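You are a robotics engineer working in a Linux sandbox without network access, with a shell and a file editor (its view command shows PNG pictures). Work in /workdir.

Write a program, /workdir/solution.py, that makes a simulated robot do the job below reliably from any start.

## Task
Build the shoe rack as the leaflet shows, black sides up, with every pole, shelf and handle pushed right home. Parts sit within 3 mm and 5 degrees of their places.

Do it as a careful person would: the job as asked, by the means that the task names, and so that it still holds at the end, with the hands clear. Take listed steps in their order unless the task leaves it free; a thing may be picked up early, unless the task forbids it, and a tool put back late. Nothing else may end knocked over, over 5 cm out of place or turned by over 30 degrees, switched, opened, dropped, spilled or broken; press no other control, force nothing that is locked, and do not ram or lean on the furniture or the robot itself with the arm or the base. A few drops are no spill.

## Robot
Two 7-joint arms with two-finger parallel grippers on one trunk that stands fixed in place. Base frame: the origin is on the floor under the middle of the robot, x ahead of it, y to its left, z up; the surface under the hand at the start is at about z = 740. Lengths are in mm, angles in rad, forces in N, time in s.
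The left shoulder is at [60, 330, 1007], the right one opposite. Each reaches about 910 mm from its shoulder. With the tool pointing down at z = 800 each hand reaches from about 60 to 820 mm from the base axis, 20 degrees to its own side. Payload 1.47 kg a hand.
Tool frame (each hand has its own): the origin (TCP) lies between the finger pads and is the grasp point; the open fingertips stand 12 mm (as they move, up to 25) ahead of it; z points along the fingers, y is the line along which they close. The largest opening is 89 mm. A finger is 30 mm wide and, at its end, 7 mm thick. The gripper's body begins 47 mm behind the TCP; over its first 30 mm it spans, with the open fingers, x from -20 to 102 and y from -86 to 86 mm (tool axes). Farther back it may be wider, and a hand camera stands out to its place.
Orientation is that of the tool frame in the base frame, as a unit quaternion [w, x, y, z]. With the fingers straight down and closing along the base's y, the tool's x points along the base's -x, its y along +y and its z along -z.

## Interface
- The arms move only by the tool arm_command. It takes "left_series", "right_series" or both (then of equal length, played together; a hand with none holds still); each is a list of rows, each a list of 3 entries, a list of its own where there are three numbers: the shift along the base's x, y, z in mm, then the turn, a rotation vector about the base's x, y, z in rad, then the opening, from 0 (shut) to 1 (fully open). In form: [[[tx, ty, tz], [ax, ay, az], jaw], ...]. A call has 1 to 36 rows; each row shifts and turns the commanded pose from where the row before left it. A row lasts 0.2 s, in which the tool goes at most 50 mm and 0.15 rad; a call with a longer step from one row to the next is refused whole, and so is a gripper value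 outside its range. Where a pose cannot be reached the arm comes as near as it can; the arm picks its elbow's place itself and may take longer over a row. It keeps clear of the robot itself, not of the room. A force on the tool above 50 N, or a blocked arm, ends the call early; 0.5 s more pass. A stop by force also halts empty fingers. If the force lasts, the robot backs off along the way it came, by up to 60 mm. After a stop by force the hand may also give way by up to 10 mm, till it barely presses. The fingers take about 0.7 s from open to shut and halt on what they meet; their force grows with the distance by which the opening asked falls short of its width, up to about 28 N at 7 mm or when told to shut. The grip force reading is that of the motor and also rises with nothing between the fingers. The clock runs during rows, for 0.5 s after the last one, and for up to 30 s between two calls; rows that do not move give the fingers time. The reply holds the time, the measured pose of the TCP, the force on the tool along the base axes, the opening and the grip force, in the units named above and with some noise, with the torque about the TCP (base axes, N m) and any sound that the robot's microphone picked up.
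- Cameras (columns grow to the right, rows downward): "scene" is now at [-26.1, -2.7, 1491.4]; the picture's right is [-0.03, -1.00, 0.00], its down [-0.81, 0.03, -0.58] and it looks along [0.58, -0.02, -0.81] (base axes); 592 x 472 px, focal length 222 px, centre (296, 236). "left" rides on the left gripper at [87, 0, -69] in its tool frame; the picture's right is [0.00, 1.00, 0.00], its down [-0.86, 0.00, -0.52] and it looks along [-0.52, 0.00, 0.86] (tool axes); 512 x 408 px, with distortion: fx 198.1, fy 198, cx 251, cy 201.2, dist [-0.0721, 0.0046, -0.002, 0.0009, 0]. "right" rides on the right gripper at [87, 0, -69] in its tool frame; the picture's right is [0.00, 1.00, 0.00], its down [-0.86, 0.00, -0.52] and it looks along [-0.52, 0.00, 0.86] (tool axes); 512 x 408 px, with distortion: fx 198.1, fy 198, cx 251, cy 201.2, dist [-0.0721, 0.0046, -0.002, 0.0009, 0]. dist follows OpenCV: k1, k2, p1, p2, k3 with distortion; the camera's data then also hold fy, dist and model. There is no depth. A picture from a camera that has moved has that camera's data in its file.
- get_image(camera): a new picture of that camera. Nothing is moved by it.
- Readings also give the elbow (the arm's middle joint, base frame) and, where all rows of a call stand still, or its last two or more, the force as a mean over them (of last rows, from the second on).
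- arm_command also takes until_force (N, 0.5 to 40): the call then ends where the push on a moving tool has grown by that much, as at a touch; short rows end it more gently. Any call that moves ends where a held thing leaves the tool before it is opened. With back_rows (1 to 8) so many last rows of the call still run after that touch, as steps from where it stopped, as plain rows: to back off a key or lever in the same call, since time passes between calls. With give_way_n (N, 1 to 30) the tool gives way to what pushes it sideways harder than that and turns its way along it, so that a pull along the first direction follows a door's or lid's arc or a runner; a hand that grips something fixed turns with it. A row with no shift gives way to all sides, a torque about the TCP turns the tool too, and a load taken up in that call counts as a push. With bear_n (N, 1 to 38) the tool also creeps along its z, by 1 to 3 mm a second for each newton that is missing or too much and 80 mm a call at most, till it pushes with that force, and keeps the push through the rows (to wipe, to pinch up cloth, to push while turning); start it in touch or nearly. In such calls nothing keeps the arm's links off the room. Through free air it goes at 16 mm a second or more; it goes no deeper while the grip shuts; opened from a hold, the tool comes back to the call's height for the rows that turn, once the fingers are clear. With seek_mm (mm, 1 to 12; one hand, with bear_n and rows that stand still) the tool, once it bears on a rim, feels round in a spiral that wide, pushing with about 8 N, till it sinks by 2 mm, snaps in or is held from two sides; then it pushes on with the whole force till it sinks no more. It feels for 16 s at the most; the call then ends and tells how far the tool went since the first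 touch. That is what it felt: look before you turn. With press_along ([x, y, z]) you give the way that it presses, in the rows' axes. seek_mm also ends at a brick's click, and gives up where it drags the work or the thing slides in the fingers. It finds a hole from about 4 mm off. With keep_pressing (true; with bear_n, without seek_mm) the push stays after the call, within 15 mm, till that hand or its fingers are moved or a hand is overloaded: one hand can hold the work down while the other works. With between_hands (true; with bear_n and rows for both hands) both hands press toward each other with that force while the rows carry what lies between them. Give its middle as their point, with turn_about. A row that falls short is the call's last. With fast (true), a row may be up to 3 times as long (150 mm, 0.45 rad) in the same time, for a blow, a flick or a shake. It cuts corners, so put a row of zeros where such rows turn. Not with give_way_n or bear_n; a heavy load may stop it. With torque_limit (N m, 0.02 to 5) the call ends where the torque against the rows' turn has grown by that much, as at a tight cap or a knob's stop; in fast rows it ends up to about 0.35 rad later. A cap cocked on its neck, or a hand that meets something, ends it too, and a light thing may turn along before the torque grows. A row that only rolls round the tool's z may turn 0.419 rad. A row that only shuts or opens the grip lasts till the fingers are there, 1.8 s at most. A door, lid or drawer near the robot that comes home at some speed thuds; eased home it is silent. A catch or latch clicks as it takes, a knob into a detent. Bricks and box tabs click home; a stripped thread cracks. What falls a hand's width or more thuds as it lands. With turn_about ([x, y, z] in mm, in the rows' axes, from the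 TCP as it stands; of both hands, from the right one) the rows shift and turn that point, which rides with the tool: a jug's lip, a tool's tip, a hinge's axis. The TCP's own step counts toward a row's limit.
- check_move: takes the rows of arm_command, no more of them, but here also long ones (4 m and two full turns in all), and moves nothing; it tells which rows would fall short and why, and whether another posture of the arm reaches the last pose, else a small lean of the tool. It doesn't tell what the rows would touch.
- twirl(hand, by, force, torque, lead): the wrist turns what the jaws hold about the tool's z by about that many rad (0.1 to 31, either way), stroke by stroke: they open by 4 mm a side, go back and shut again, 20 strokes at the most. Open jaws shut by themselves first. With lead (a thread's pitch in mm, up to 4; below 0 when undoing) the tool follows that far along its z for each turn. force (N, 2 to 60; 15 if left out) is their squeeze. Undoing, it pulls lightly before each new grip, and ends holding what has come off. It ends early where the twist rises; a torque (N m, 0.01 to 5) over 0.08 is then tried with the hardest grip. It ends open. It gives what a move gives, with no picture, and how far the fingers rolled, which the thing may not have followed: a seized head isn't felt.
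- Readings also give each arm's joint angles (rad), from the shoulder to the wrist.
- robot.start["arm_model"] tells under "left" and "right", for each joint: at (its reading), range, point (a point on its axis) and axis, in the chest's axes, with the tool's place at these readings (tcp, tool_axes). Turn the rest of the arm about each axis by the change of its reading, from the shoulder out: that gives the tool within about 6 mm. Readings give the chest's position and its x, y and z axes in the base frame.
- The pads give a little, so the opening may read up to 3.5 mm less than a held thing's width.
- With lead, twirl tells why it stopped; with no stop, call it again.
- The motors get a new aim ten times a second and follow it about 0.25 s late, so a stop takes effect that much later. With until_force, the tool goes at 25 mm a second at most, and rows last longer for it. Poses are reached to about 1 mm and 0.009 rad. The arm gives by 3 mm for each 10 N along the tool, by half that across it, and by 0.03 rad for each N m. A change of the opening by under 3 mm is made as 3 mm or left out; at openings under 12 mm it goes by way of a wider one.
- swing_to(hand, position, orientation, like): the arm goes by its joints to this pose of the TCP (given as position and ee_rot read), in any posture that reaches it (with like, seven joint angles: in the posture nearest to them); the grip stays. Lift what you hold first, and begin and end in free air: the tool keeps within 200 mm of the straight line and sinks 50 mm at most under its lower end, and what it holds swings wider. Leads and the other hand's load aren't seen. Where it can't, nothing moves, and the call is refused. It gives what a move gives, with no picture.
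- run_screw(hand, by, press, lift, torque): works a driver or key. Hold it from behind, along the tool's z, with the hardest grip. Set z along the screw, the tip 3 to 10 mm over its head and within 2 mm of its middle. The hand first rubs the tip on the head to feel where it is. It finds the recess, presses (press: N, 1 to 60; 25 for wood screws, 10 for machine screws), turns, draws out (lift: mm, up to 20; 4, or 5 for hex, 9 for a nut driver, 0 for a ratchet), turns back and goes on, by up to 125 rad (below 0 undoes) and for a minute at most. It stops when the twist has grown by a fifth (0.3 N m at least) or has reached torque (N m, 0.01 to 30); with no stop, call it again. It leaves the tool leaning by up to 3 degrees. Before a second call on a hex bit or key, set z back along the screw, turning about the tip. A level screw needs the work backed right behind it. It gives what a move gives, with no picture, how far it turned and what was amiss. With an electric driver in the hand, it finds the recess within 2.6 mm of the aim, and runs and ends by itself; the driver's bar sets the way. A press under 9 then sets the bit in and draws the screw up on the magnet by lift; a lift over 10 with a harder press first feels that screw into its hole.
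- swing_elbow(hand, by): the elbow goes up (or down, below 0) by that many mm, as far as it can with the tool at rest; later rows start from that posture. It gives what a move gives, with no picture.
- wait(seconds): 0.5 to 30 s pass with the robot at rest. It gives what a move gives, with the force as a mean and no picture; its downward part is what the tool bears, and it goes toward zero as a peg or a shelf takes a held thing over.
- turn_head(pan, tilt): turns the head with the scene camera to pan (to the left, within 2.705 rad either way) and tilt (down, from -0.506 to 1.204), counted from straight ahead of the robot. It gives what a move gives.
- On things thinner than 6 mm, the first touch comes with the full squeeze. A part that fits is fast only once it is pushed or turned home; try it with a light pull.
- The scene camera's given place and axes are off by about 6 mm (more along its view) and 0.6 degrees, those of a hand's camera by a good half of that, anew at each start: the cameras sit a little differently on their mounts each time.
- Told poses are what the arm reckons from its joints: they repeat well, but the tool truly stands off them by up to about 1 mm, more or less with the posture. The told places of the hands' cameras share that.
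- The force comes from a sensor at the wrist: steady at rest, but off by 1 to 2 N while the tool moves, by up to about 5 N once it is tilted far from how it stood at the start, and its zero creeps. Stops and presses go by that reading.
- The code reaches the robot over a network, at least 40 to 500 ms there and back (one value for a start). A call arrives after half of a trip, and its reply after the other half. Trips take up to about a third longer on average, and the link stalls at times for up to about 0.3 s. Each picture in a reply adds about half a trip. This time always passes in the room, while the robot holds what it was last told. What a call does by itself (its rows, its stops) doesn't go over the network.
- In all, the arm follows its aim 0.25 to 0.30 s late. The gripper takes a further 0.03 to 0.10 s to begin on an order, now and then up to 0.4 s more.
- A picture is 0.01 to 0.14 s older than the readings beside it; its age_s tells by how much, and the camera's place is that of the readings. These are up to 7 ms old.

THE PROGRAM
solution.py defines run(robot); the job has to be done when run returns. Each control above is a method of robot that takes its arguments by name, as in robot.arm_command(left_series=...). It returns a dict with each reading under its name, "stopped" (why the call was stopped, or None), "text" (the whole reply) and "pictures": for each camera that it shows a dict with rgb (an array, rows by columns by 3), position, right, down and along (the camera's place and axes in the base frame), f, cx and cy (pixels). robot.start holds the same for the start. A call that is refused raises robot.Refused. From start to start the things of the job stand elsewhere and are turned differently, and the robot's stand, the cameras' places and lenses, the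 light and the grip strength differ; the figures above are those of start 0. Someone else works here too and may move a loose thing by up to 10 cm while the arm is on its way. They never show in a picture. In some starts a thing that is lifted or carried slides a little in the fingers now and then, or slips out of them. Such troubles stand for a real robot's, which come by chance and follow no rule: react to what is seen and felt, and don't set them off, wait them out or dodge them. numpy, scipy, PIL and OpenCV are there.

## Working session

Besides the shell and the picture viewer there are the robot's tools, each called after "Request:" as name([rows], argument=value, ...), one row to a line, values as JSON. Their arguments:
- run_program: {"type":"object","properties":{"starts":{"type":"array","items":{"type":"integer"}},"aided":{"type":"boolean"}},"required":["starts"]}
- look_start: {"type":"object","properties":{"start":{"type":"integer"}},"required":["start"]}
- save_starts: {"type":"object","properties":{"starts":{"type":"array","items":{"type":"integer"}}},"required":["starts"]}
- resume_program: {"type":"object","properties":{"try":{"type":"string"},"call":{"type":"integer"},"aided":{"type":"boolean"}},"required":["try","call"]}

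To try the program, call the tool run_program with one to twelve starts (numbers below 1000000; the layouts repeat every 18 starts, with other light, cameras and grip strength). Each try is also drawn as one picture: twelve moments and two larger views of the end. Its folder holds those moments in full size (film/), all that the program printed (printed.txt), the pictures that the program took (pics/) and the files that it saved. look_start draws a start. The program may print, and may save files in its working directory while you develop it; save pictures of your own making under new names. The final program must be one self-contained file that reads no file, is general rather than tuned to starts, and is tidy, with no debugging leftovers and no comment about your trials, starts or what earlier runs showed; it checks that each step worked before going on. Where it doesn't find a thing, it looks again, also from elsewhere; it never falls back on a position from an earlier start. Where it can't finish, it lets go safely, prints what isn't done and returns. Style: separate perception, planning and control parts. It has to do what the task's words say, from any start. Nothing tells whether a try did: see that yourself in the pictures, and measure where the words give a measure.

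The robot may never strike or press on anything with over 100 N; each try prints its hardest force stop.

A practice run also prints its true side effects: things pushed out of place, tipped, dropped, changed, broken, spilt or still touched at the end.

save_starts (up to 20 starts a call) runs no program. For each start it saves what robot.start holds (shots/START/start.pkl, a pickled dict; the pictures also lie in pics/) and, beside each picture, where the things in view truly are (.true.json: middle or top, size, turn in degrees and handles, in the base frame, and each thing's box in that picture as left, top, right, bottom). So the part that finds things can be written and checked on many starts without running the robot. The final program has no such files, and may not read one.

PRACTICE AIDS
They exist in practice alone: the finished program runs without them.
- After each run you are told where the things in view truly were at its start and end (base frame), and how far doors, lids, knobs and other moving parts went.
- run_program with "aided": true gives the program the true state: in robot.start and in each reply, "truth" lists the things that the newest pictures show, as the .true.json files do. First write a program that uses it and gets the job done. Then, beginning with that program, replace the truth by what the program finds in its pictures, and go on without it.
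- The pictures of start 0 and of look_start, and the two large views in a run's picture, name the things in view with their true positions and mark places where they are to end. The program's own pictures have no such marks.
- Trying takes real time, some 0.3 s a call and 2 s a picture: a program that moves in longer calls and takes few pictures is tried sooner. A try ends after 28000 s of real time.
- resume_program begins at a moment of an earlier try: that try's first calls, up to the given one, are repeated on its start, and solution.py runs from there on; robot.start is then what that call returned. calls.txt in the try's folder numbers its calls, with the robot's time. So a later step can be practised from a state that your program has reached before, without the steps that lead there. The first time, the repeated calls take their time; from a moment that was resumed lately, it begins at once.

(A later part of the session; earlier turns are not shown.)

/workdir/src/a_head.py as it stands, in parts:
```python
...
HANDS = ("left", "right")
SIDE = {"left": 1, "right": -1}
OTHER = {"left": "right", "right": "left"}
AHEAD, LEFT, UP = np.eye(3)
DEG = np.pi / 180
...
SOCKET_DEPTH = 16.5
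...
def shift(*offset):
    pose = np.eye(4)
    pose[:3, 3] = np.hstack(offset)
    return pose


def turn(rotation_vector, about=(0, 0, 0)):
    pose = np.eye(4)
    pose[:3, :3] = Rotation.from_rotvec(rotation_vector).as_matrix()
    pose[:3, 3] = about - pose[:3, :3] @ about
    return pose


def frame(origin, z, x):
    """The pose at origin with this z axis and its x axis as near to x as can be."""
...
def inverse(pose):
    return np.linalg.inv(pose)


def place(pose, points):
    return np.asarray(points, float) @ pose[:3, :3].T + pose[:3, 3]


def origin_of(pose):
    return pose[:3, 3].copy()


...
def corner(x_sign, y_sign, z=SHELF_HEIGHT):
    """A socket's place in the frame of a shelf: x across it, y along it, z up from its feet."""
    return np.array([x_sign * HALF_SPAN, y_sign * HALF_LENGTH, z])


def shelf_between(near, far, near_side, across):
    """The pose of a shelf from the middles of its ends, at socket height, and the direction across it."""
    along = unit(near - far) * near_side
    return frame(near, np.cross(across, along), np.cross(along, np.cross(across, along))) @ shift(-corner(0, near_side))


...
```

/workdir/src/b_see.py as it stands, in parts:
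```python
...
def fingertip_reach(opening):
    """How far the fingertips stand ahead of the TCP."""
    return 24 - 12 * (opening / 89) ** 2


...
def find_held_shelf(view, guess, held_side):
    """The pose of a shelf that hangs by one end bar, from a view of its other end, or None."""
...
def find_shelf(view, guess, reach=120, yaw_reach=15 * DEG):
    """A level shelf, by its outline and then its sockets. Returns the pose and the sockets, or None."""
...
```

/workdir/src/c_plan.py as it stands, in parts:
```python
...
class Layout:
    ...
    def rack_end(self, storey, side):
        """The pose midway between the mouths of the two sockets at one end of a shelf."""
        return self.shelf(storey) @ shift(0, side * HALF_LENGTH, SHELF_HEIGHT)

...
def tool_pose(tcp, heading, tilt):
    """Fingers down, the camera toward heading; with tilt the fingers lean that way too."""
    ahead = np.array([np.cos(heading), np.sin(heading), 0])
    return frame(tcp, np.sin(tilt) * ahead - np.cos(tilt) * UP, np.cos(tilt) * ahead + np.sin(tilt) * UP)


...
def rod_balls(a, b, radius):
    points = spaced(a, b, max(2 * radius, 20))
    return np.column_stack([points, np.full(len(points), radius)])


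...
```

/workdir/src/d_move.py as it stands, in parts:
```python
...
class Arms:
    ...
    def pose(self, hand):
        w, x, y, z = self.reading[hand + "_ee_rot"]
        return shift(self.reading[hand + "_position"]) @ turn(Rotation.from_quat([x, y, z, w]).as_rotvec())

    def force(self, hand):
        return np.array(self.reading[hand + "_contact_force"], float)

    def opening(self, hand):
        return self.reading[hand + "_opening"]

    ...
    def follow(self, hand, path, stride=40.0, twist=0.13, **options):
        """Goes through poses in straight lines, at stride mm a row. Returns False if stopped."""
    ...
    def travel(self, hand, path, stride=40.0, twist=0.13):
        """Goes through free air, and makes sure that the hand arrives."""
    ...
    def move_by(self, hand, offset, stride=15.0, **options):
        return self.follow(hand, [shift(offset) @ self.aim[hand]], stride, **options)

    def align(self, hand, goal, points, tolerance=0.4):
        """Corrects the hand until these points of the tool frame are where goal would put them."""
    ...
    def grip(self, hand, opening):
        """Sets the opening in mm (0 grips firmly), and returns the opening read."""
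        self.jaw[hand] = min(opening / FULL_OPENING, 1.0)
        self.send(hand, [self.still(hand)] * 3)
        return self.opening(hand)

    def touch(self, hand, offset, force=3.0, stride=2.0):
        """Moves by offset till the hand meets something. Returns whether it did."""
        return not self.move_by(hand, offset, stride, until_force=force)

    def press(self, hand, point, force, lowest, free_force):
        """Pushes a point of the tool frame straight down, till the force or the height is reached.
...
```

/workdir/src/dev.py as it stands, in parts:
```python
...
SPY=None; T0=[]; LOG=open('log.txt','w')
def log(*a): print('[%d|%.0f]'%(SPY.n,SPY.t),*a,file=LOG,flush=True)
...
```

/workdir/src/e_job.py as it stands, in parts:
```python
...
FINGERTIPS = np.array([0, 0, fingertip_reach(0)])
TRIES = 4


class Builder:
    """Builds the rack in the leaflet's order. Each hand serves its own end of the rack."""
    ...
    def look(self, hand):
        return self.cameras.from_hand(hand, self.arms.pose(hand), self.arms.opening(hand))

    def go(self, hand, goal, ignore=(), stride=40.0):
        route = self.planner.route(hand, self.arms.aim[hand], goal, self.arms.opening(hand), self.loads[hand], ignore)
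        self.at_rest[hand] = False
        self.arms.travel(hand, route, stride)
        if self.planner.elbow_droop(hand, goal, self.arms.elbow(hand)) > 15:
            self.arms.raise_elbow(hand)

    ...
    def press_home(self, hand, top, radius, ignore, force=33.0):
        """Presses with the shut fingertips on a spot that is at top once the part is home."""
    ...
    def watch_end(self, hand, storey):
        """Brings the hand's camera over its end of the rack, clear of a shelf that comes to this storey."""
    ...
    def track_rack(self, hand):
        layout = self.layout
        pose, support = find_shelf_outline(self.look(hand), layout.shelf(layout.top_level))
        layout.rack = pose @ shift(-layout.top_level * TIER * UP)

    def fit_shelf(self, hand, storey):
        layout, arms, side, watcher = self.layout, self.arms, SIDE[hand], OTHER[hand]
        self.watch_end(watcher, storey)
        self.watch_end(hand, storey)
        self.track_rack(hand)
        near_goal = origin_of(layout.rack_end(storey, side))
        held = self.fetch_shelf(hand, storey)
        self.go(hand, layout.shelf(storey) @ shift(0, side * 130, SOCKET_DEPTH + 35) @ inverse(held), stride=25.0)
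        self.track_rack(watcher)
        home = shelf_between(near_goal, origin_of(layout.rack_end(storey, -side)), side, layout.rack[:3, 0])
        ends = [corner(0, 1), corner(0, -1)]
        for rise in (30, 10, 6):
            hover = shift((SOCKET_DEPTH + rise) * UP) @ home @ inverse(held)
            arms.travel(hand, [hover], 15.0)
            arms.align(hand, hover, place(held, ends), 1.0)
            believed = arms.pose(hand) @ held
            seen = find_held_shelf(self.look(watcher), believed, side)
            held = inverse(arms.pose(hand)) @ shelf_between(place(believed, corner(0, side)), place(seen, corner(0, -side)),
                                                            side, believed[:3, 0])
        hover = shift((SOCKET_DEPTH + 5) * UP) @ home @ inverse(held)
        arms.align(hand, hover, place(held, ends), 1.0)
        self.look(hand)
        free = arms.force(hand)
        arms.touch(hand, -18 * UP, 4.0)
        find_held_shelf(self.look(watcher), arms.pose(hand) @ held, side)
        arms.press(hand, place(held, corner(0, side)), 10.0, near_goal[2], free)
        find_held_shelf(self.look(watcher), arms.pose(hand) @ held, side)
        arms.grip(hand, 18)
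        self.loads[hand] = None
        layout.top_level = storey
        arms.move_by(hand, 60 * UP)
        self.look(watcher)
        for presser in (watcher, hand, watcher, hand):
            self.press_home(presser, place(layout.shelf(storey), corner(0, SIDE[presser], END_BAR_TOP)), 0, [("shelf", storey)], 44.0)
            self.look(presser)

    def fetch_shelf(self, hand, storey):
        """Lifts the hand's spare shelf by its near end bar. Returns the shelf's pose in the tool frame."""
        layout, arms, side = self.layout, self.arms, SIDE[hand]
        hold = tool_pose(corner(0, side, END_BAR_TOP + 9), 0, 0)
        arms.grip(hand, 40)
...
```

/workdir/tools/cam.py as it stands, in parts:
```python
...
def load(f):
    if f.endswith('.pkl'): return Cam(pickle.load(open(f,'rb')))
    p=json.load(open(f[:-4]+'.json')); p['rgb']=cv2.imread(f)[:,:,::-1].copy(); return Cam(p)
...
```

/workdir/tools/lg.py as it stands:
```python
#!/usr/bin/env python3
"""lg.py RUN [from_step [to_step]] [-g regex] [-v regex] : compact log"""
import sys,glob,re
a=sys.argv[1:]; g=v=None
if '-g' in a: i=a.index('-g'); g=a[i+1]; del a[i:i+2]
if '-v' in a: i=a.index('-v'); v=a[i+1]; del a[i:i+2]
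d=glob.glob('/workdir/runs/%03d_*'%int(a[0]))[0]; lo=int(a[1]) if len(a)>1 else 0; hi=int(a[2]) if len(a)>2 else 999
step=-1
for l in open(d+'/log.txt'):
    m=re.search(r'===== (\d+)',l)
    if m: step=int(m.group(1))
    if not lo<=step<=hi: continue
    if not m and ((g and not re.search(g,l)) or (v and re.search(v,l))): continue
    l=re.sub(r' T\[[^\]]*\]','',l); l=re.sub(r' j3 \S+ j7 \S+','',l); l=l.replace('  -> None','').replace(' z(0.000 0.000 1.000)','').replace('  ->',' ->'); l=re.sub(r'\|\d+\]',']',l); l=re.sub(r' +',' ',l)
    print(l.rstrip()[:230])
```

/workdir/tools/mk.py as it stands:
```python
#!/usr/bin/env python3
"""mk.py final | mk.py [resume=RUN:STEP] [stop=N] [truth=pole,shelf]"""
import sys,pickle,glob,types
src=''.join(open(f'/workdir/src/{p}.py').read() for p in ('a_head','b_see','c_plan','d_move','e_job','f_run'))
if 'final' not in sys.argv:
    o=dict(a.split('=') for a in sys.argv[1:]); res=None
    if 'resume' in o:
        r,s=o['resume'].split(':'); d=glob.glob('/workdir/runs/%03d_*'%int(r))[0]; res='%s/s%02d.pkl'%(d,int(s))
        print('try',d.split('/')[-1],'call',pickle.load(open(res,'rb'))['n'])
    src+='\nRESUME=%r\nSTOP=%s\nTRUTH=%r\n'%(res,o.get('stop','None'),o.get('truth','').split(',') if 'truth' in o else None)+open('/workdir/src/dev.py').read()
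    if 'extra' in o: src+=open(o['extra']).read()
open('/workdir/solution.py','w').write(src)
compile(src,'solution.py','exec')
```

View /workdir/tmp/o.png

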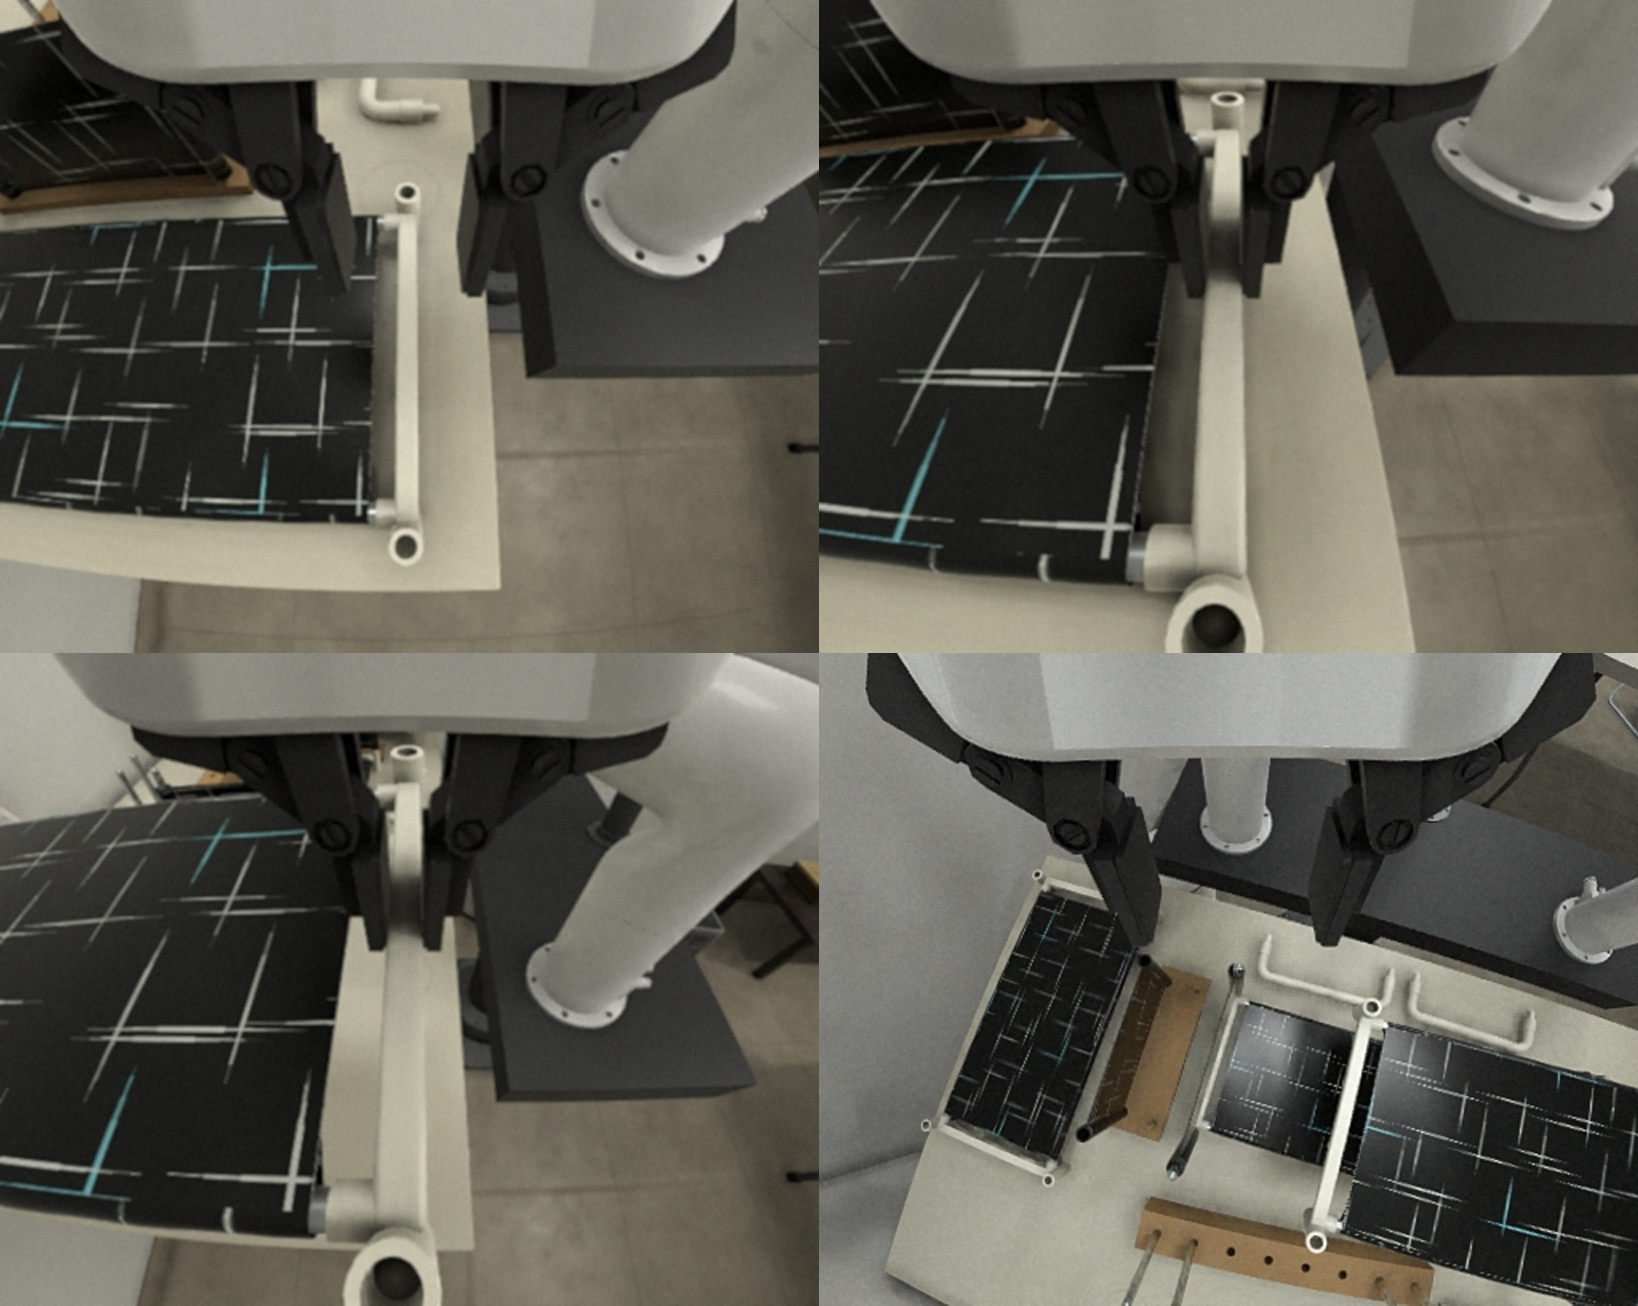

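```bash
cd /workdir && cat > tmp/x.py <<'E'
def fs(self,hand,storey):
    layout, arms, side = self.layout, self.arms, SIDE[hand]
    for h in HANDS: self.layout.spare_shelves[h]=self.layout.spare_shelves[h]@turn(np.pi*UP)
    arms.grip(hand, 40)
    self.go(hand, layout.spare_shelves[hand] @ tool_pose(corner(-0.2, side, 150), 0, 15 * DEG))
    shelf, sockets = find_shelf(self.look(hand), layout.spare_shelves[hand])
    for x,d in ((0,-3),(0,7),(0,9.5),(0,13),(0,40),(25,7.5),(45,7.5),(60,7.5),(-45,7.5),(30,40)):
        y=203-d+20
        p=shelf@tool_pose((x,y,62),0,0)
        arms.follow(hand,[p],15); arms.align(hand,p,FINGERTIPS)
        t=arms.touch(hand,-32*UP,2.0,1.5)
        log('PROBE',x,d,t,'tip z %.1f'%(arms.pose(hand)[2,3]-fingertip_reach(40)-740),place(inverse(shelf),origin_of(arms.pose(hand))))
        arms.follow(hand,[p],15)
Builder.fit_shelf=fs
E
python3 tools/mk.py resume=16:9 stop=10 truth=shelf extra=tmp/x.py
```

```text
try 016_start0 call 276
```

Request:
resume_program(try="016_start0", call=276)

```text
start 0: the program ran to its end; ended at 442 s after 65 calls; force stops 0; side effects: none; picture: runs/018_start0/film.png
truly, at the start (base frame, mm): cloth shelf middle [461.0, -37.0, 763.0], turned -90.0 degrees; cloth shelf middle [470.0, 460.0, 763.0], turned 1.0 degrees; cloth shelf middle [473.0, -503.0, 763.0], turned -1.0 degrees; steel pole middle [667.0, 102.0, 825.0], turned -86.0 degrees; steel pole middle [674.0, 52.0, 825.0], turned -86.0 degrees; steel pole middle [675.0, 5.0, 825.0], turned -86.0 degrees; steel pole middle [679.0, -46.0, 825.0], turned -86.0 degrees; sleeved panel middle [525.0, 258.0, 812.0], turned -88.0 degrees; sleeved panel middle [470.0, -299.0, 812.0], turned -90.0 degrees; steel pole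 middle [683.0, -96.0, 825.0], turned -86.0 degrees; steel pole middle [689.0, -144.0, 825.0], turned -86.0 degrees; steel pole middle [694.0, -197.0, 825.0], turned -86.0 degrees; steel pole middle [698.0, -245.0, 825.0], turned -86.0 degrees; sleeved panel middle [524.0, 308.0, 812.0], turned -88.0 degrees; sleeved panel middle [470.0, -349.0, 812.0], turned -90.0 degrees; rack handle middle [279.0, 130.0, 748.0], turned -1.0 degrees
truly, at the end (base frame, mm): cloth shelf middle [459.0, -36.0, 763.0], turned -90.0 degrees; cloth shelf middle [471.0, 461.0, 763.0], turned 1.0 degrees; cloth shelf middle [473.0, -503.0, 763.0], turned -1.0 degrees; steel pole middle [667.0, 102.0, 825.0], turned -86.0 degrees; steel pole middle [674.0, 52.0, 825.0], turned -86.0 degrees; steel pole middle [561.0, 166.0, 850.0], turned -26.0 degrees; steel pole middle [358.0, 167.0, 850.0], turned -53.0 degrees; sleeved panel middle [461.0, 166.0, 846.0], turned -90.0 degrees; sleeved panel middle [458.0, -239.0, 846.0], turned -90.0 degrees; steel pole middle [357.0, -238.0, 849.0], turned -139.0 degrees; steel pole middle [560.0, -239.0, 849.0], turned -141.0 degrees; steel pole middle [694.0, -197.0, 825.0], turned -86.0 degrees; steel pole middle [698.0, -245.0, 825.0], turned -86.0 degrees; sleeved panel middle [524.0, 308.0, 812.0], turned -88.0 degrees; sleeved panel middle [470.0, -349.0, 812.0], turned -90.0 degrees; rack handle middle [279.0, 130.0, 748.0], turned -1.0 degrees
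calls 341 clock 442.4 cpu 1
```

```bash
cd /workdir && python3 tools/lg.py 18 -g 'PROBE|EXC'; python3 - <<'E'
import json
for t in json.load(open('/workdir/shots/0/pics/000_scene.true.json'))['things'][:2]: print(t)
E
```

```text
[276] ===== 9 shelf 2
[285] PROBE 0 -3 True tip z 36.2 [ 0.3 225.3 57.8]
[292] PROBE 0 7 True tip z 27.5 [ 0.8 215.1 49.1]
[299] PROBE 0 9.5 True tip z 27.3 [ -0.4 213.5 48.9]
[306] PROBE 0 13 True tip z 27.7 [ -0.3 210.1 49.3]
[309] PROBE 0 40 True tip z 36.6 [ 0.2 182.8 58.2]
[316] PROBE 25 7.5 True tip z 27.2 [ 26.1 215. 48.8]
[323] PROBE 45 7.5 True tip z 27.6 [ 44.3 215.3 49.2]
[326] PROBE 60 7.5 True tip z 27.7 [ 60.1 214.9 49.3]
[333] PROBE -45 7.5 True tip z 27.3 [-45.6 215. 48.9]
[340] PROBE 30 40 True tip z 36.2 [ 29.7 182. 57.8]
{'name': 'cloth shelf', 'centre': [461.0, -37.0, 763.0], 'size': [423.0, 219.0, 46.0], 'yaw': -90.0, 'tilt': 0, 'foot_top_z': [740.0, 786.0], 'box': [242, 216, 359, 270]}
{'name': 'cloth shelf', 'centre': [470.0, 460.0, 763.0], 'size': [423.0, 219.0, 46.0], 'yaw': 1.0, 'tilt': 0, 'foot_top_z': [740.0, 786.0], 'box': [120, 201, 207, 298]}
```

```bash
cd /workdir && cat > tmp/x.py <<'E'
def st(self,hand,tag):
    r=SPY.get_image(camera=hand); a=self.arms
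    t=[t for t in r['truth'] if t['name']=='cloth shelf' and t['centre'][1]>300][0]
    log('ST',tag,t['centre'],t['yaw'],t['tilt'],t['foot_top_z'],'tcpz %.1f'%a.pose(hand)[2,3],'o',a.opening(hand),'ff',a.reading[hand+'_finger_force'],'F',a.force(hand),'Tq',a.reading[hand+'_wrist_torque'])
def trial(self,hand,width):
    arms=self.arms
    st(self,hand,'gripped')
    arms.move_by(hand,45*UP,6.0); st(self,hand,'lifted')
    arms.reading=SPY.wait(seconds=20); st(self,hand,'waited')
    for k in range(2):
        arms.follow(hand,[shift(60*UP)@arms.aim[hand],arms.aim[hand]],30.0); st(self,hand,'shaken')
    p=arms.aim[hand]
    arms.follow(hand,[shift(0,0,150)@p],25.0); q=arms.aim[hand]
    arms.follow(hand,[turn(-0.5*UP,origin_of(q))@q,q],25.0); st(self,hand,'swung')
    arms.follow(hand,[p],25.0)
    arms.grip(hand,width-3); st(self,hand,'soft')
    arms.reading=SPY.wait(seconds=5); st(self,hand,'waited')
    arms.touch(hand,-50*UP,3.0,4.0); arms.grip(hand,width+8); arms.move_by(hand,50*UP); st(self,hand,'down')
def fs(self,hand,storey):
    layout, arms, side = self.layout, self.arms, SIDE[hand]
    shelf=self.layout.spare_shelves[hand]@turn(np.pi*UP)
    def find(shelf):
        arms.grip(hand, 40)
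        self.go(hand, shelf @ tool_pose(corner(-0.2, side, 150), 0, 15 * DEG))
        return find_shelf(self.look(hand), shelf)[0]
    shelf=find(shelf)
    p=shelf@tool_pose(corner(1,side,80),-np.arctan(0.5)*side,0)
    arms.grip(hand,25); arms.travel(hand,[p],15); arms.align(hand,p,FINGERTIPS); arms.touch(hand,-40*UP,2.0); arms.grip(hand,0)
    trial(self,hand,17)
    shelf=find(shelf)
    p=shelf@tool_pose(corner(0,side,70),0,0)
    arms.grip(hand,20); arms.travel(hand,[p],15); arms.align(hand,p,FINGERTIPS); arms.touch(hand,-30*UP,2.0); arms.grip(hand,0)
    trial(self,hand,12)
Builder.fit_shelf=fs
E
python3 tools/mk.py resume=16:9 stop=10 truth=shelf extra=tmp/x.py
```

```text
try 016_start0 call 276
```

Request:
resume_program(try="016_start0", call=276, aided=true)

```text
start 0: the program ran to its end; ended at 493 s after 64 calls; force stops 0; side effects: none; picture: runs/019_start0/film.png
truly, at the start (base frame, mm): cloth shelf middle [461.0, -37.0, 763.0], turned -90.0 degrees; cloth shelf middle [470.0, 460.0, 763.0], turned 1.0 degrees; cloth shelf middle [473.0, -503.0, 763.0], turned -1.0 degrees; steel pole middle [667.0, 102.0, 825.0], turned -86.0 degrees; steel pole middle [674.0, 52.0, 825.0], turned -86.0 degrees; steel pole middle [675.0, 5.0, 825.0], turned -86.0 degrees; steel pole middle [679.0, -46.0, 825.0], turned -86.0 degrees; sleeved panel middle [525.0, 258.0, 812.0], turned -88.0 degrees; sleeved panel middle [470.0, -299.0, 812.0], turned -90.0 degrees; steel pole middle [683.0, -96.0, 825.0], turned -86.0 degrees; steel pole middle [689.0, -144.0, 825.0], turned -86.0 degrees; steel pole middle [694.0, -197.0, 825.0], turned -86.0 degrees; steel pole middle [698.0, -245.0, 825.0], turned -86.0 degrees; sleeved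 panel middle [524.0, 308.0, 812.0], turned -88.0 degrees; sleeved panel middle [470.0, -349.0, 812.0], turned -90.0 degrees; rack handle middle [279.0, 130.0, 748.0], turned -1.0 degrees
truly, at the end (base frame, mm): cloth shelf middle [459.0, -36.0, 763.0], turned -90.0 degrees; cloth shelf middle [475.0, 475.0, 763.0], turned 4.0 degrees; cloth shelf middle [473.0, -503.0, 763.0], turned -1.0 degrees; steel pole middle [667.0, 102.0, 825.0], turned -86.0 degrees; steel pole middle [674.0, 52.0, 825.0], turned -86.0 degrees; steel pole middle [561.0, 166.0, 850.0], turned -26.0 degrees; steel pole middle [358.0, 167.0, 850.0], turned -53.0 degrees; sleeved panel middle [461.0, 166.0, 846.0], turned -90.0 degrees; sleeved panel middle [458.0, -239.0, 846.0], turned -90.0 degrees; steel pole middle [357.0, -238.0, 849.0], turned -139.0 degrees; steel pole middle [560.0, -239.0, 849.0], turned -141.0 degrees; steel pole middle [694.0, -197.0, 825.0], turned -86.0 degrees; steel pole middle [698.0, -245.0, 825.0], turned -86.0 degrees; sleeved panel middle [524.0, 308.0, 812.0], turned -88.0 degrees; sleeved panel middle [470.0, -349.0, 812.0], turned -90.0 degrees; rack handle middle [279.0, 130.0, 748.0], turned -1.0 degrees
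calls 340 clock 492.6 cpu 1
```

```bash
cd /workdir && python3 tools/lg.py 19 -g 'ST |EXC|>>|Error'
```

```text
[276] ===== 9 shelf 2
[288] ST gripped [474.0, 467.0, 763.0] 3.0 0 [740.0, 786.0] tcpz 799.3 o 16.0 ff 28.0 F [-0.4 0.5 0.7] Tq [-0.06, -0.09, -0.09]
[290] ST lifted [474.0, 472.0, 802.0] 4.0 1 [773.0, 831.0] tcpz 844.0 o 16.0 ff 27.8 F [-0.7 0.4 -0.8] Tq [0.04, 0.13, -0.01]
[292] ST waited [474.0, 472.0, 801.0] 4.0 2 [771.0, 831.0] tcpz 843.7 o 16.4 ff 27.6 F [-0.7 0.2 -1. ] Tq [0.07, 0.13, -0.01]
[294] ST shaken [474.0, 472.0, 802.0] 4.0 1 [773.0, 830.0] tcpz 843.5 o 16.4 ff 28.2 F [-0.5 -0.1 -0.7] Tq [0.11, 0.16, 0.0]
[296] ST shaken [474.0, 472.0, 802.0] 4.0 1 [773.0, 831.0] tcpz 843.9 o 16.4 ff 28.0 F [-0.3 0. -0.4] Tq [0.1, 0.19, -0.01]
[299] ST swung [474.0, 472.0, 949.0] 4.0 2 [917.0, 980.0] tcpz 993.1 o 16.4 ff 27.7 F [-0.4 0. -0.8] Tq [0.08, 0.17, -0.01]
[302] ST soft [473.0, 475.0, 785.0] 4.0 5 [740.0, 831.0] tcpz 843.5 o 16.8 ff 18.6 F [-0.8 0. -0.6] Tq [0.08, 0.07, 0.02]
[304] ST waited [473.0, 475.0, 785.0] 4.0 6 [740.0, 831.0] tcpz 844.0 o 16.4 ff 17.8 F [-0.8 0.2 -0.2] Tq [0.01, -0.03, 0.0]
[308] ST down [475.0, 474.0, 763.0] 4.0 0 [740.0, 786.0] tcpz 850.0 o 25.7 ff 0.1 F [-0.7 -0.1 0.2] Tq [0.0, -0.11, 0.0]
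[320] ST gripped [475.0, 474.0, 763.0] 4.0 0 [740.0, 786.0] tcpz 790.2 o 12.1 ff 28.0 F [-0.6 0.2 0.7] Tq [-0.13, -0.14, -0.04]
[322] ST lifted [475.0, 474.0, 803.0] 4.0 1 [774.0, 831.0] tcpz 835.2 o 12.1 ff 28.1 F [-0.6 -0.1 -0.9] Tq [0.0, 0.13, -0.02]
[324] ST waited [475.0, 474.0, 801.0] 4.0 2 [770.0, 831.0] tcpz 835.0 o 12.1 ff 27.8 F [-0.2 0.2 -0.7] Tq [-0.05, 0.2, -0.01]
[326] ST shaken [474.0, 474.0, 799.0] 4.0 2 [767.0, 831.0] tcpz 834.6 o 12.1 ff 27.8 F [-0.7 -0.2 -0.9] Tq [-0.01, 0.14, 0.0]
[328] ST shaken [474.0, 474.0, 799.0] 4.0 2 [767.0, 831.0] tcpz 835.2 o 12.1 ff 27.8 F [-0.3 0. -0.4] Tq [-0.02, 0.18, -0.01]
[331] ST swung [475.0, 472.0, 947.0] 4.0 3 [913.0, 981.0] tcpz 984.5 o 12.5 ff 27.9 F [-1. 0.2 -0.4] Tq [-0.05, 0.08, 0.0]
[334] ST soft [474.0, 474.0, 791.0] 4.0 5 [751.0, 832.0] tcpz 835.4 o 12.5 ff 17.4 F [-0.7 0.2 -0.5] Tq [-0.06, 0.12, -0.01]
[336] ST waited [474.0, 474.0, 791.0] 4.0 5 [750.0, 832.0] tcpz 835.4 o 12.5 ff 17.6 F [-0.9 0. -0.4] Tq [-0.02, 0.09, -0.01]
[340] ST down [475.0, 475.0, 763.0] 4.0 0 [740.0, 786.0] tcpz 841.1 o 19.5 ff 0.1 F [-0.5 0.4 0.3] Tq [-0.06, -0.06, -0.01]
```

```bash
cd /workdir && cat > tmp/x.py <<'E'
def sag(self,hand):
    r=SPY.get_image(camera=hand); a=self.arms
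    t=[t for t in r['truth'] if t['name']=='cloth shelf' and t['centre'][1]*SIDE[hand]>250][0]
    return '%d/%d'%(t['foot_top_z'][1]-t['foot_top_z'][0]-46, t['foot_top_z'][1]-786-(a.pose(hand)[2,3]-self.z0))
def trial(self,hand,width,tag):
    arms=self.arms; self.z0=arms.pose(hand)[2,3]; out=[tag,'z0 %.1f o%.1f'%(self.z0,arms.opening(hand))]; width=arms.opening(hand)
    p0=arms.aim[hand]
    arms.move_by(hand,40*UP,8.0); arms.move_by(hand,170*UP,25.0); out.append(sag(self,hand)); q=arms.aim[hand]
    for k in range(3):
        arms.follow(hand,[shift(30,-60,0)@turn(-0.7*UP,origin_of(q))@q,q],25.0); out.append(sag(self,hand))
    arms.follow(hand,[shift(75*UP)@p0],25.0); out.append(sag(self,hand))
    arms.grip(hand,width-4.5); out.append('ff%.0f'%arms.reading[hand+'_finger_force']); out.append(sag(self,hand))
    arms.follow(hand,[shift(120*UP)@p0,shift(75*UP)@p0]*2,25.0); out.append(sag(self,hand))
    arms.touch(hand,-80*UP,3.0,4.0); arms.grip(hand,width+8); arms.move_by(hand,50*UP); log('ST',*out)
def fs(self,hand,storey):
    layout, arms, side = self.layout, self.arms, SIDE[hand]
    shelf=self.layout.spare_shelves[hand]@turn(np.pi*UP)
    def find(shelf):
        arms.grip(hand, 40)
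        self.go(hand, shelf @ tool_pose(corner(-0.2, side, 150), 0, 15 * DEG))
        return find_shelf(self.look(hand), shelf)[0]
    for lean in (0,6,12):
        shelf=find(shelf)
        p=shelf@turn(-side*lean*DEG*AHEAD,corner(0,side,30))@tool_pose(corner(0,side,70),0,0)
        arms.grip(hand,21); arms.travel(hand,[p],15); arms.align(hand,p,FINGERTIPS); arms.touch(hand,30*p[:3,2],2.0); arms.grip(hand,15.5+lean/4); arms.touch(hand,4*p[:3,2],2.0); arms.grip(hand,0)
        trial(self,hand,12,'bar lean %d'%lean)
    for head,v0,tilt in ((26,6,25),(20,9,5)):
        shelf=find(shelf)
        p=shelf@shift(corner(-1,side,55))@tool_pose((0,0,0),side*head*DEG,tilt*DEG)@shift(-v0,0,-24)
        arms.grip(hand,25); arms.travel(hand,[p],15); arms.align(hand,p,FINGERTIPS); arms.touch(hand,-40*UP,2.0); arms.grip(hand,0)
        trial(self,hand,17,'col %d %d %d tip %.1f'%(head,v0,tilt,place(arms.pose(hand),(v0,0,24))[2]-740))
Builder.fit_shelf=fs
E
python3 tools/mk.py resume=16:9 stop=10 extra=tmp/x.py
```

```text
try 016_start0 call 276
```

Request:
resume_program(try="016_start0", call=276, aided=true)

```text
start 0: the program ran to its end; ended at 583 s after 148 calls; force stops 0; side effects: none; picture: runs/020_start0/film.png
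truly, at the start (base frame, mm): cloth shelf middle [461.0, -37.0, 763.0], turned -90.0 degrees; cloth shelf middle [470.0, 460.0, 763.0], turned 1.0 degrees; cloth shelf middle [473.0, -503.0, 763.0], turned -1.0 degrees; steel pole middle [667.0, 102.0, 825.0], turned -86.0 degrees; steel pole middle [674.0, 52.0, 825.0], turned -86.0 degrees; steel pole middle [675.0, 5.0, 825.0], turned -86.0 degrees; steel pole middle [679.0, -46.0, 825.0], turned -86.0 degrees; sleeved panel middle [525.0, 258.0, 812.0], turned -88.0 degrees; sleeved panel middle [470.0, -299.0, 812.0], turned -90.0 degrees; steel pole middle [683.0, -96.0, 825.0], turned -86.0 degrees; steel pole middle [689.0, -144.0, 825.0], turned -86.0 degrees; steel pole middle [694.0, -197.0, 825.0], turned -86.0 degrees; steel pole middle [698.0, -245.0, 825.0], turned -86.0 degrees; sleeved panel middle [524.0, 308.0, 812.0], turned -88.0 degrees; sleeved panel middle [470.0, -349.0, 812.0], turned -90.0 degrees; rack handle middle [279.0, 130.0, 748.0], turned -1.0 degrees
truly, at the end (base frame, mm): cloth shelf middle [459.0, -36.0, 763.0], turned -90.0 degrees; cloth shelf middle [487.0, 416.0, 822.0], turned -20.0 degrees; cloth shelf middle [473.0, -503.0, 763.0], turned -1.0 degrees; steel pole middle [667.0, 102.0, 825.0], turned -86.0 degrees; steel pole middle [674.0, 52.0, 825.0], turned -86.0 degrees; steel pole middle [561.0, 166.0, 850.0], turned -26.0 degrees; steel pole middle [358.0, 167.0, 850.0], turned -53.0 degrees; sleeved panel middle [461.0, 166.0, 846.0], turned -90.0 degrees; sleeved panel middle [458.0, -239.0, 846.0], turned -90.0 degrees; steel pole middle [357.0, -238.0, 849.0], turned -139.0 degrees; steel pole middle [560.0, -239.0, 849.0], turned -141.0 degrees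; steel pole middle [694.0, -197.0, 825.0], turned -86.0 degrees; steel pole middle [698.0, -245.0, 825.0], turned -86.0 degrees; sleeved panel middle [524.0, 299.0, 813.0], turned -89.0 degrees; sleeved panel middle [470.0, -349.0, 812.0], turned -90.0 degrees; rack handle middle [279.0, 130.0, 748.0], turned -1.0 degrees
calls 424 clock 583.1 cpu 2
```

```bash
cd /workdir && python3 tools/lg.py 20 -g 'ST |EXC|>>|Error'
```

```text
[276] ===== 9 shelf 2
[307] ST bar lean 0 z0 790.4 o12.1 15/1 20/1 22/0 22/1 24/1 ff18 36/0 74/-1
[338] ST bar lean 6 z0 787.9 o12.9 4/3 5/4 6/4 4/3 5/3 ff18 6/5 4/2
[362] >> stopped in row 9 (left hand): the held thing left the tool; the commanded pose is now the measured one
[366] ST bar lean 12 z0 785.7 o14.0 4/3 6/4 6/5 14/9 14/8 ff18 71/-4 0/-114
[395] ST col 26 6 25 tip 32.7 z0 791.9 o16.4 15/0 17/1 18/1 18/1 18/1 ff18 18/1 25/1
[424] ST col 20 9 5 tip 33.4 z0 796.5 o17.2 22/1 23/1 22/1 19/0 78/45 ff17 85/45 96/46
```

```bash
cd /workdir && cat > tmp/x.py <<'E'
def sag(self,hand):
    r=SPY.get_image(camera=hand); a=self.arms
    t=[t for t in r['truth'] if t['name']=='cloth shelf' and t['centre'][1]*SIDE[hand]>250][0]
    dz=a.pose(hand)[2,3]-self.z0
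    return '%+d/%+d'%(t['foot_top_z'][0]-740-dz, t['foot_top_z'][1]-786-dz)
def trial(self,hand,width,tag):
    arms=self.arms; self.z0=arms.pose(hand)[2,3]; out=[tag,'z0 %.1f o%.1f'%(self.z0,arms.opening(hand))]; width=arms.opening(hand)
    p0=arms.aim[hand]
    arms.move_by(hand,40*UP,8.0); out.append(sag(self,hand)); q=arms.aim[hand]
    arms.follow(hand,[shift(50*UP)@q,q]*3,25.0); out.append(sag(self,hand))
    arms.grip(hand,width-4.5); out.append('ff%.0f'%arms.reading[hand+'_finger_force']); out.append(sag(self,hand))
    for k in range(4):
        arms.follow(hand,[shift(50*UP)@q,q]*4,25.0); out.append(sag(self,hand))
    arms.touch(hand,-42*UP,3.0,4.0); arms.grip(hand,width+8); arms.move_by(hand,50*UP); log('ST',*out)
def fs(self,hand,storey):
    layout, arms, side = self.layout, self.arms, SIDE[hand]
    shelf=self.layout.spare_shelves[hand]@turn(np.pi*UP)
    def find(shelf):
        arms.grip(hand, 40)
        self.go(hand, shelf @ tool_pose(corner(-0.2, side, 150), 0, 15 * DEG))
        return find_shelf(self.look(hand), shelf)[0]
    for lean,push in ((6,0),(4,0),(8,0),(2,0),(4,6),(6,6),(0,6),(5,0)):
        shelf=find(shelf)
        p=shelf@turn(-side*lean*DEG*AHEAD,corner(0,side,30))@tool_pose(corner(0,side,70),0,0)
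        arms.grip(hand,21); arms.travel(hand,[p],15); arms.align(hand,p,FINGERTIPS); free=arms.force(hand); arms.touch(hand,30*p[:3,2],2.0); arms.grip(hand,15.5+lean/4); arms.touch(hand,4*p[:3,2],2.0)
        if push: arms.move_by(hand,-3*UP)
        f=arms.force(hand)[2]-free[2]
        arms.grip(hand,0)
        trial(self,hand,12,'bar lean %d push %.1f'%(lean,f))
Builder.fit_shelf=fs
E
python3 tools/mk.py resume=16:9 stop=10 extra=tmp/x.py
```

```text
try 016_start0 call 276
```

Request:
resume_program(try="016_start0", call=276, aided=true)

```text
start 0: the program ran to its end; ended at 802 s after 237 calls; force stops 0; side effects: none; picture: runs/021_start0/film.png
truly, at the start (base frame, mm): cloth shelf middle [461.0, -37.0, 763.0], turned -90.0 degrees; cloth shelf middle [470.0, 460.0, 763.0], turned 1.0 degrees; cloth shelf middle [473.0, -503.0, 763.0], turned -1.0 degrees; steel pole middle [667.0, 102.0, 825.0], turned -86.0 degrees; steel pole middle [674.0, 52.0, 825.0], turned -86.0 degrees; steel pole middle [675.0, 5.0, 825.0], turned -86.0 degrees; steel pole middle [679.0, -46.0, 825.0], turned -86.0 degrees; sleeved panel middle [525.0, 258.0, 812.0], turned -88.0 degrees; sleeved panel middle [470.0, -299.0, 812.0], turned -90.0 degrees; steel pole middle [683.0, -96.0, 825.0], turned -86.0 degrees; steel pole middle [689.0, -144.0, 825.0], turned -86.0 degrees; steel pole middle [694.0, -197.0, 825.0], turned -86.0 degrees; steel pole middle [698.0, -245.0, 825.0], turned -86.0 degrees; sleeved panel middle [524.0, 308.0, 812.0], turned -88.0 degrees; sleeved panel middle [470.0, -349.0, 812.0], turned -90.0 degrees; rack handle middle [279.0, 130.0, 748.0], turned -1.0 degrees
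truly, at the end (base frame, mm): cloth shelf middle [459.0, -36.0, 763.0], turned -90.0 degrees; cloth shelf middle [482.0, 465.0, 763.0], turned 1.0 degrees; cloth shelf middle [473.0, -503.0, 763.0], turned -1.0 degrees; steel pole middle [667.0, 102.0, 825.0], turned -86.0 degrees; steel pole middle [674.0, 52.0, 825.0], turned -86.0 degrees; steel pole middle [561.0, 166.0, 850.0], turned -26.0 degrees; steel pole middle [358.0, 167.0, 850.0], turned -53.0 degrees; sleeved panel middle [461.0, 166.0, 846.0], turned -90.0 degrees; sleeved panel middle [458.0, -239.0, 846.0], turned -90.0 degrees; steel pole middle [357.0, -238.0, 849.0], turned -139.0 degrees; steel pole middle [560.0, -239.0, 849.0], turned -141.0 degrees; steel pole middle [694.0, -197.0, 825.0], turned -86.0 degrees; steel pole middle [698.0, -245.0, 825.0], turned -86.0 degrees; sleeved panel middle [524.0, 308.0, 812.0], turned -88.0 degrees; sleeved panel middle [470.0, -349.0, 812.0], turned -90.0 degrees; rack handle middle [279.0, 130.0, 748.0], turned -1.0 degrees
calls 513 clock 801.9 cpu 4
```

```bash
cd /workdir && python3 tools/lg.py 21 -g 'ST |EXC|>>|Error'
```

```text
[276] ===== 9 shelf 2
[306] ST bar lean 6 push 0.1 z0 787.8 o12.9 +0/+4 +0/+3 ff17 +0/+5 +0/+3 +0/+2 -1/+0 -10/+0
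[324] >> stopped in row 25 (left hand): the held thing left the tool; the commanded pose is now the measured one
[334] ST bar lean 4 push 0.1 z0 788.5 o12.5 +0/+0 +0/+2 ff17 +0/+3 -90/-90 -39/-39 -40/-40 -39/-39
[364] ST bar lean 8 push 0.0 z0 787.1 o13.3 +0/+4 +0/+4 ff17 -1/+4 -1/+2 -3/+0 -7/+0 -10/+0
[388] >> stopped in row 10 (left hand): the held thing left the tool; the commanded pose is now the measured one
[394] ST bar lean 2 push 0.8 z0 789.3 o12.1 +0/+2 +0/+2 ff17 -8/+0 -26/+0 -39/+0 -74/-74 -40/-40
[414] >> stopped in row 12 (left hand): the held thing left the tool; the commanded pose is now the measured one
[424] ST bar lean 4 push 7.5 z0 788.3 o12.5 -1/+0 -37/-4 ff17 -37/-4 -79/-79 -37/-37 -37/-37 -37/-37
[455] ST bar lean 6 push 6.8 z0 787.7 o12.9 -1/+0 +0/+3 ff17 +0/+4 +0/+1 -4/+0 -10/+0 -14/+1
[478] >> stopped in row 26 (left hand): the held thing left the tool; the commanded pose is now the measured one
[486] ST bar lean 0 push 7.1 z0 790.1 o12.1 -10/+0 -14/+0 ff17 -30/+0 -37/-1 -81/-81 -36/-36 -36/-36
[505] >> stopped in row 27 (left hand): the held thing left the tool; the commanded pose is now the measured one
[513] ST bar lean 5 push 0.3 z0 788.1 o12.9 -1/+0 -1/+2 ff17 -1/+3 -1/+0 -69/-69 -40/-40 -40/-40
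```

```bash
cd /workdir && python3 - <<'E'
s=open('src/e_job.py').read()
a=s.index('    def fit_shelf(')
s=s[:a]+'''    def fit_shelf(self, hand, storey):
        layout, arms, side, watcher = self.layout, self.arms, SIDE[hand], OTHER[hand]
        self.watch_end(watcher, storey)
        self.watch_end(hand, storey)
        self.track_rack(hand)
        near_goal = origin_of(layout.rack_end(storey, side))
        held = self.fetch_shelf(hand)
        near, far = corner(0, side), corner(0, -side)
        carried = shift((SOCKET_DEPTH + 25) * UP) @ layout.shelf(storey) @ turn(-side * 6 * DEG * AHEAD, near)
        standby = arms.aim[hand] @ held @ turn(-side * 6 * DEG * AHEAD, near) @ inverse(held)
        back = -np.clip(standby[0, 3] - 300, 0, 50) * AHEAD
        standby = shift(back + (place(carried, near) - place(standby @ held, near)) * UP) @ standby
        arms.travel(hand, [standby], 20.0, 0.05)
        self.look(hand)
        self.track_rack(watcher)
        home = shelf_between(near_goal, origin_of(layout.rack_end(storey, -side)), side, layout.rack[:3, 0])
        arms.travel(hand, [carried @ inverse(held)], 20.0, 0.08)
        for rise in (12, 5, 4):
            believed = arms.pose(hand) @ held
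            seen = find_held_shelf(self.look(watcher), believed, side)
            held = inverse(arms.pose(hand)) @ shelf_between(place(believed, near), place(seen, far), side, believed[:3, 0])
            hover = shift((SOCKET_DEPTH + rise) * UP) @ home @ inverse(held)
            arms.follow(hand, [hover], 8.0, 0.03)
        arms.align(hand, hover, place(held, [near, far]), 1.0)
        self.look(hand)
        free = arms.force(hand)
        arms.touch(hand, -18 * UP, 4.0)
        find_held_shelf(self.look(watcher), arms.pose(hand) @ held, side)
        arms.press(hand, place(held, near), 15.0, near_goal[2], free)
        find_held_shelf(self.look(watcher), arms.pose(hand) @ held, side)
        arms.grip(hand, 19)
        self.loads[hand] = None
        layout.top_level = storey
        arms.move_by(hand, 60 * UP)
        self.look(watcher)
        for presser in (watcher, hand, watcher, hand):
            self.press_home(presser, place(layout.shelf(storey), corner(0, SIDE[presser], 35)), 0, [("shelf", storey)], 44.0)
            self.look(presser)

    def fetch_shelf(self, hand):
        """Lifts the hand's spare shelf by its near end bar. Returns the shelf's pose in the tool frame."""
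        layout, arms, side = self.layout, self.arms, SIDE[hand]
        hold = turn(-side * SHELF_GRIP_LEAN * AHEAD, corner(0, side, 30)) @ tool_pose(corner(0, side, 66), 0, 0)
        arms.grip(hand, 40)
        self.go(hand, layout.spare_shelves[hand] @ tool_pose(corner(-0.2, side, 150), 0, 15 * DEG))
        shelf, sockets = find_shelf(self.look(hand), layout.spare_shelves[hand])
        layout.spare_shelves[hand] = shelf
        arms.grip(hand, 21)
        self.go(hand, shelf @ hold, [("spare", hand)])
        arms.align(hand, shelf @ hold, FINGERTIPS)
        arms.touch(hand, 26 * arms.aim[hand][:3, 2], 2.0)
        arms.grip(hand, 17)
        arms.touch(hand, 4 * arms.aim[hand][:3, 2], 2.0)
        arms.grip(hand, 0)
        held = inverse(arms.pose(hand)) @ shelf
        self.look(hand)
        del layout.spare_shelves[hand]
        self.loads[hand] = np.vstack([rod_balls(*place(held, [corner(x, 1, 23), corner(x, -1, 23)]), 23) for x in (-0.9, 0, 0.9)])
        arms.move_by(hand, 40 * UP, 8.0)
        self.look(hand)
        return held
'''
s=s.replace("TRIES = 4\n","SHELF_GRIP_LEAN = 7 * DEG  # leaning outward, the fingers bear the shelf's overhang without slipping\nTRIES = 4\n")
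open('src/e_job.py','w').write(s)
E
cat > tmp/x.py <<'E'
_fs=Builder.fit_shelf
def fs(self,hand,storey):
    if storey==1:
        for h in HANDS: self.layout.spare_shelves[h]=self.layout.spare_shelves[h]@turn(np.pi*UP)
    _fs(self,hand,storey)
Builder.fit_shelf=fs
E
python3 tools/mk.py resume=16:9 stop=10 truth=shelf extra=tmp/x.py
```

```text
try 016_start0 call 276
```

Request:
resume_program(try="016_start0", call=276, aided=true)

```text
start 0: the program ran to its end; ended at 494 s after 115 calls; force stops 0; side effects: none; picture: runs/022_start0/film.png
truly, at the start (base frame, mm): cloth shelf middle [461.0, -37.0, 763.0], turned -90.0 degrees; cloth shelf middle [470.0, 460.0, 763.0], turned 1.0 degrees; cloth shelf middle [473.0, -503.0, 763.0], turned -1.0 degrees; steel pole middle [667.0, 102.0, 825.0], turned -86.0 degrees; steel pole middle [674.0, 52.0, 825.0], turned -86.0 degrees; steel pole middle [675.0, 5.0, 825.0], turned -86.0 degrees; steel pole middle [679.0, -46.0, 825.0], turned -86.0 degrees; sleeved panel middle [525.0, 258.0, 812.0], turned -88.0 degrees; sleeved panel middle [470.0, -299.0, 812.0], turned -90.0 degrees; steel pole middle [683.0, -96.0, 825.0], turned -86.0 degrees; steel pole middle [689.0, -144.0, 825.0], turned -86.0 degrees; steel pole middle [694.0, -197.0, 825.0], turned -86.0 degrees; steel pole middle [698.0, -245.0, 825.0], turned -86.0 degrees; sleeved panel middle [524.0, 308.0, 812.0], turned -88.0 degrees; sleeved panel middle [470.0, -349.0, 812.0], turned -90.0 degrees; rack handle middle [279.0, 130.0, 748.0], turned -1.0 degrees
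truly, at the end (base frame, mm): cloth shelf middle [459.0, -38.0, 763.0], turned -90.0 degrees; cloth shelf middle [459.0, -38.0, 934.0], turned -90.0 degrees; cloth shelf middle [473.0, -503.0, 763.0], turned -1.0 degrees; steel pole middle [667.0, 102.0, 825.0], turned -86.0 degrees; steel pole middle [674.0, 52.0, 825.0], turned -86.0 degrees; sleeved panel middle [461.0, 164.0, 846.0], turned -91.0 degrees; sleeved panel middle [458.0, -241.0, 846.0], turned -90.0 degrees; steel pole middle [694.0, -197.0, 825.0], turned -86.0 degrees; steel pole middle [698.0, -245.0, 825.0], turned -86.0 degrees; sleeved panel middle [524.0, 308.0, 812.0], turned -88.0 degrees; sleeved panel middle [470.0, -349.0, 812.0], turned -90.0 degrees; rack handle middle [279.0, 130.0, 748.0], turned -1.0 degrees; rack handle middle [284.0, -114.0, 748.0], turned 1.0 degrees; peg board middle [470.0, -324.0, 760.0], turned -90.0 degrees; peg board middle [525.0, 283.0, 760.0], turned -88.0 degrees; pole block middle [683.0, -71.0, 760.0], turned -86.0 degrees
calls 391 clock 493.9 cpu 3
```

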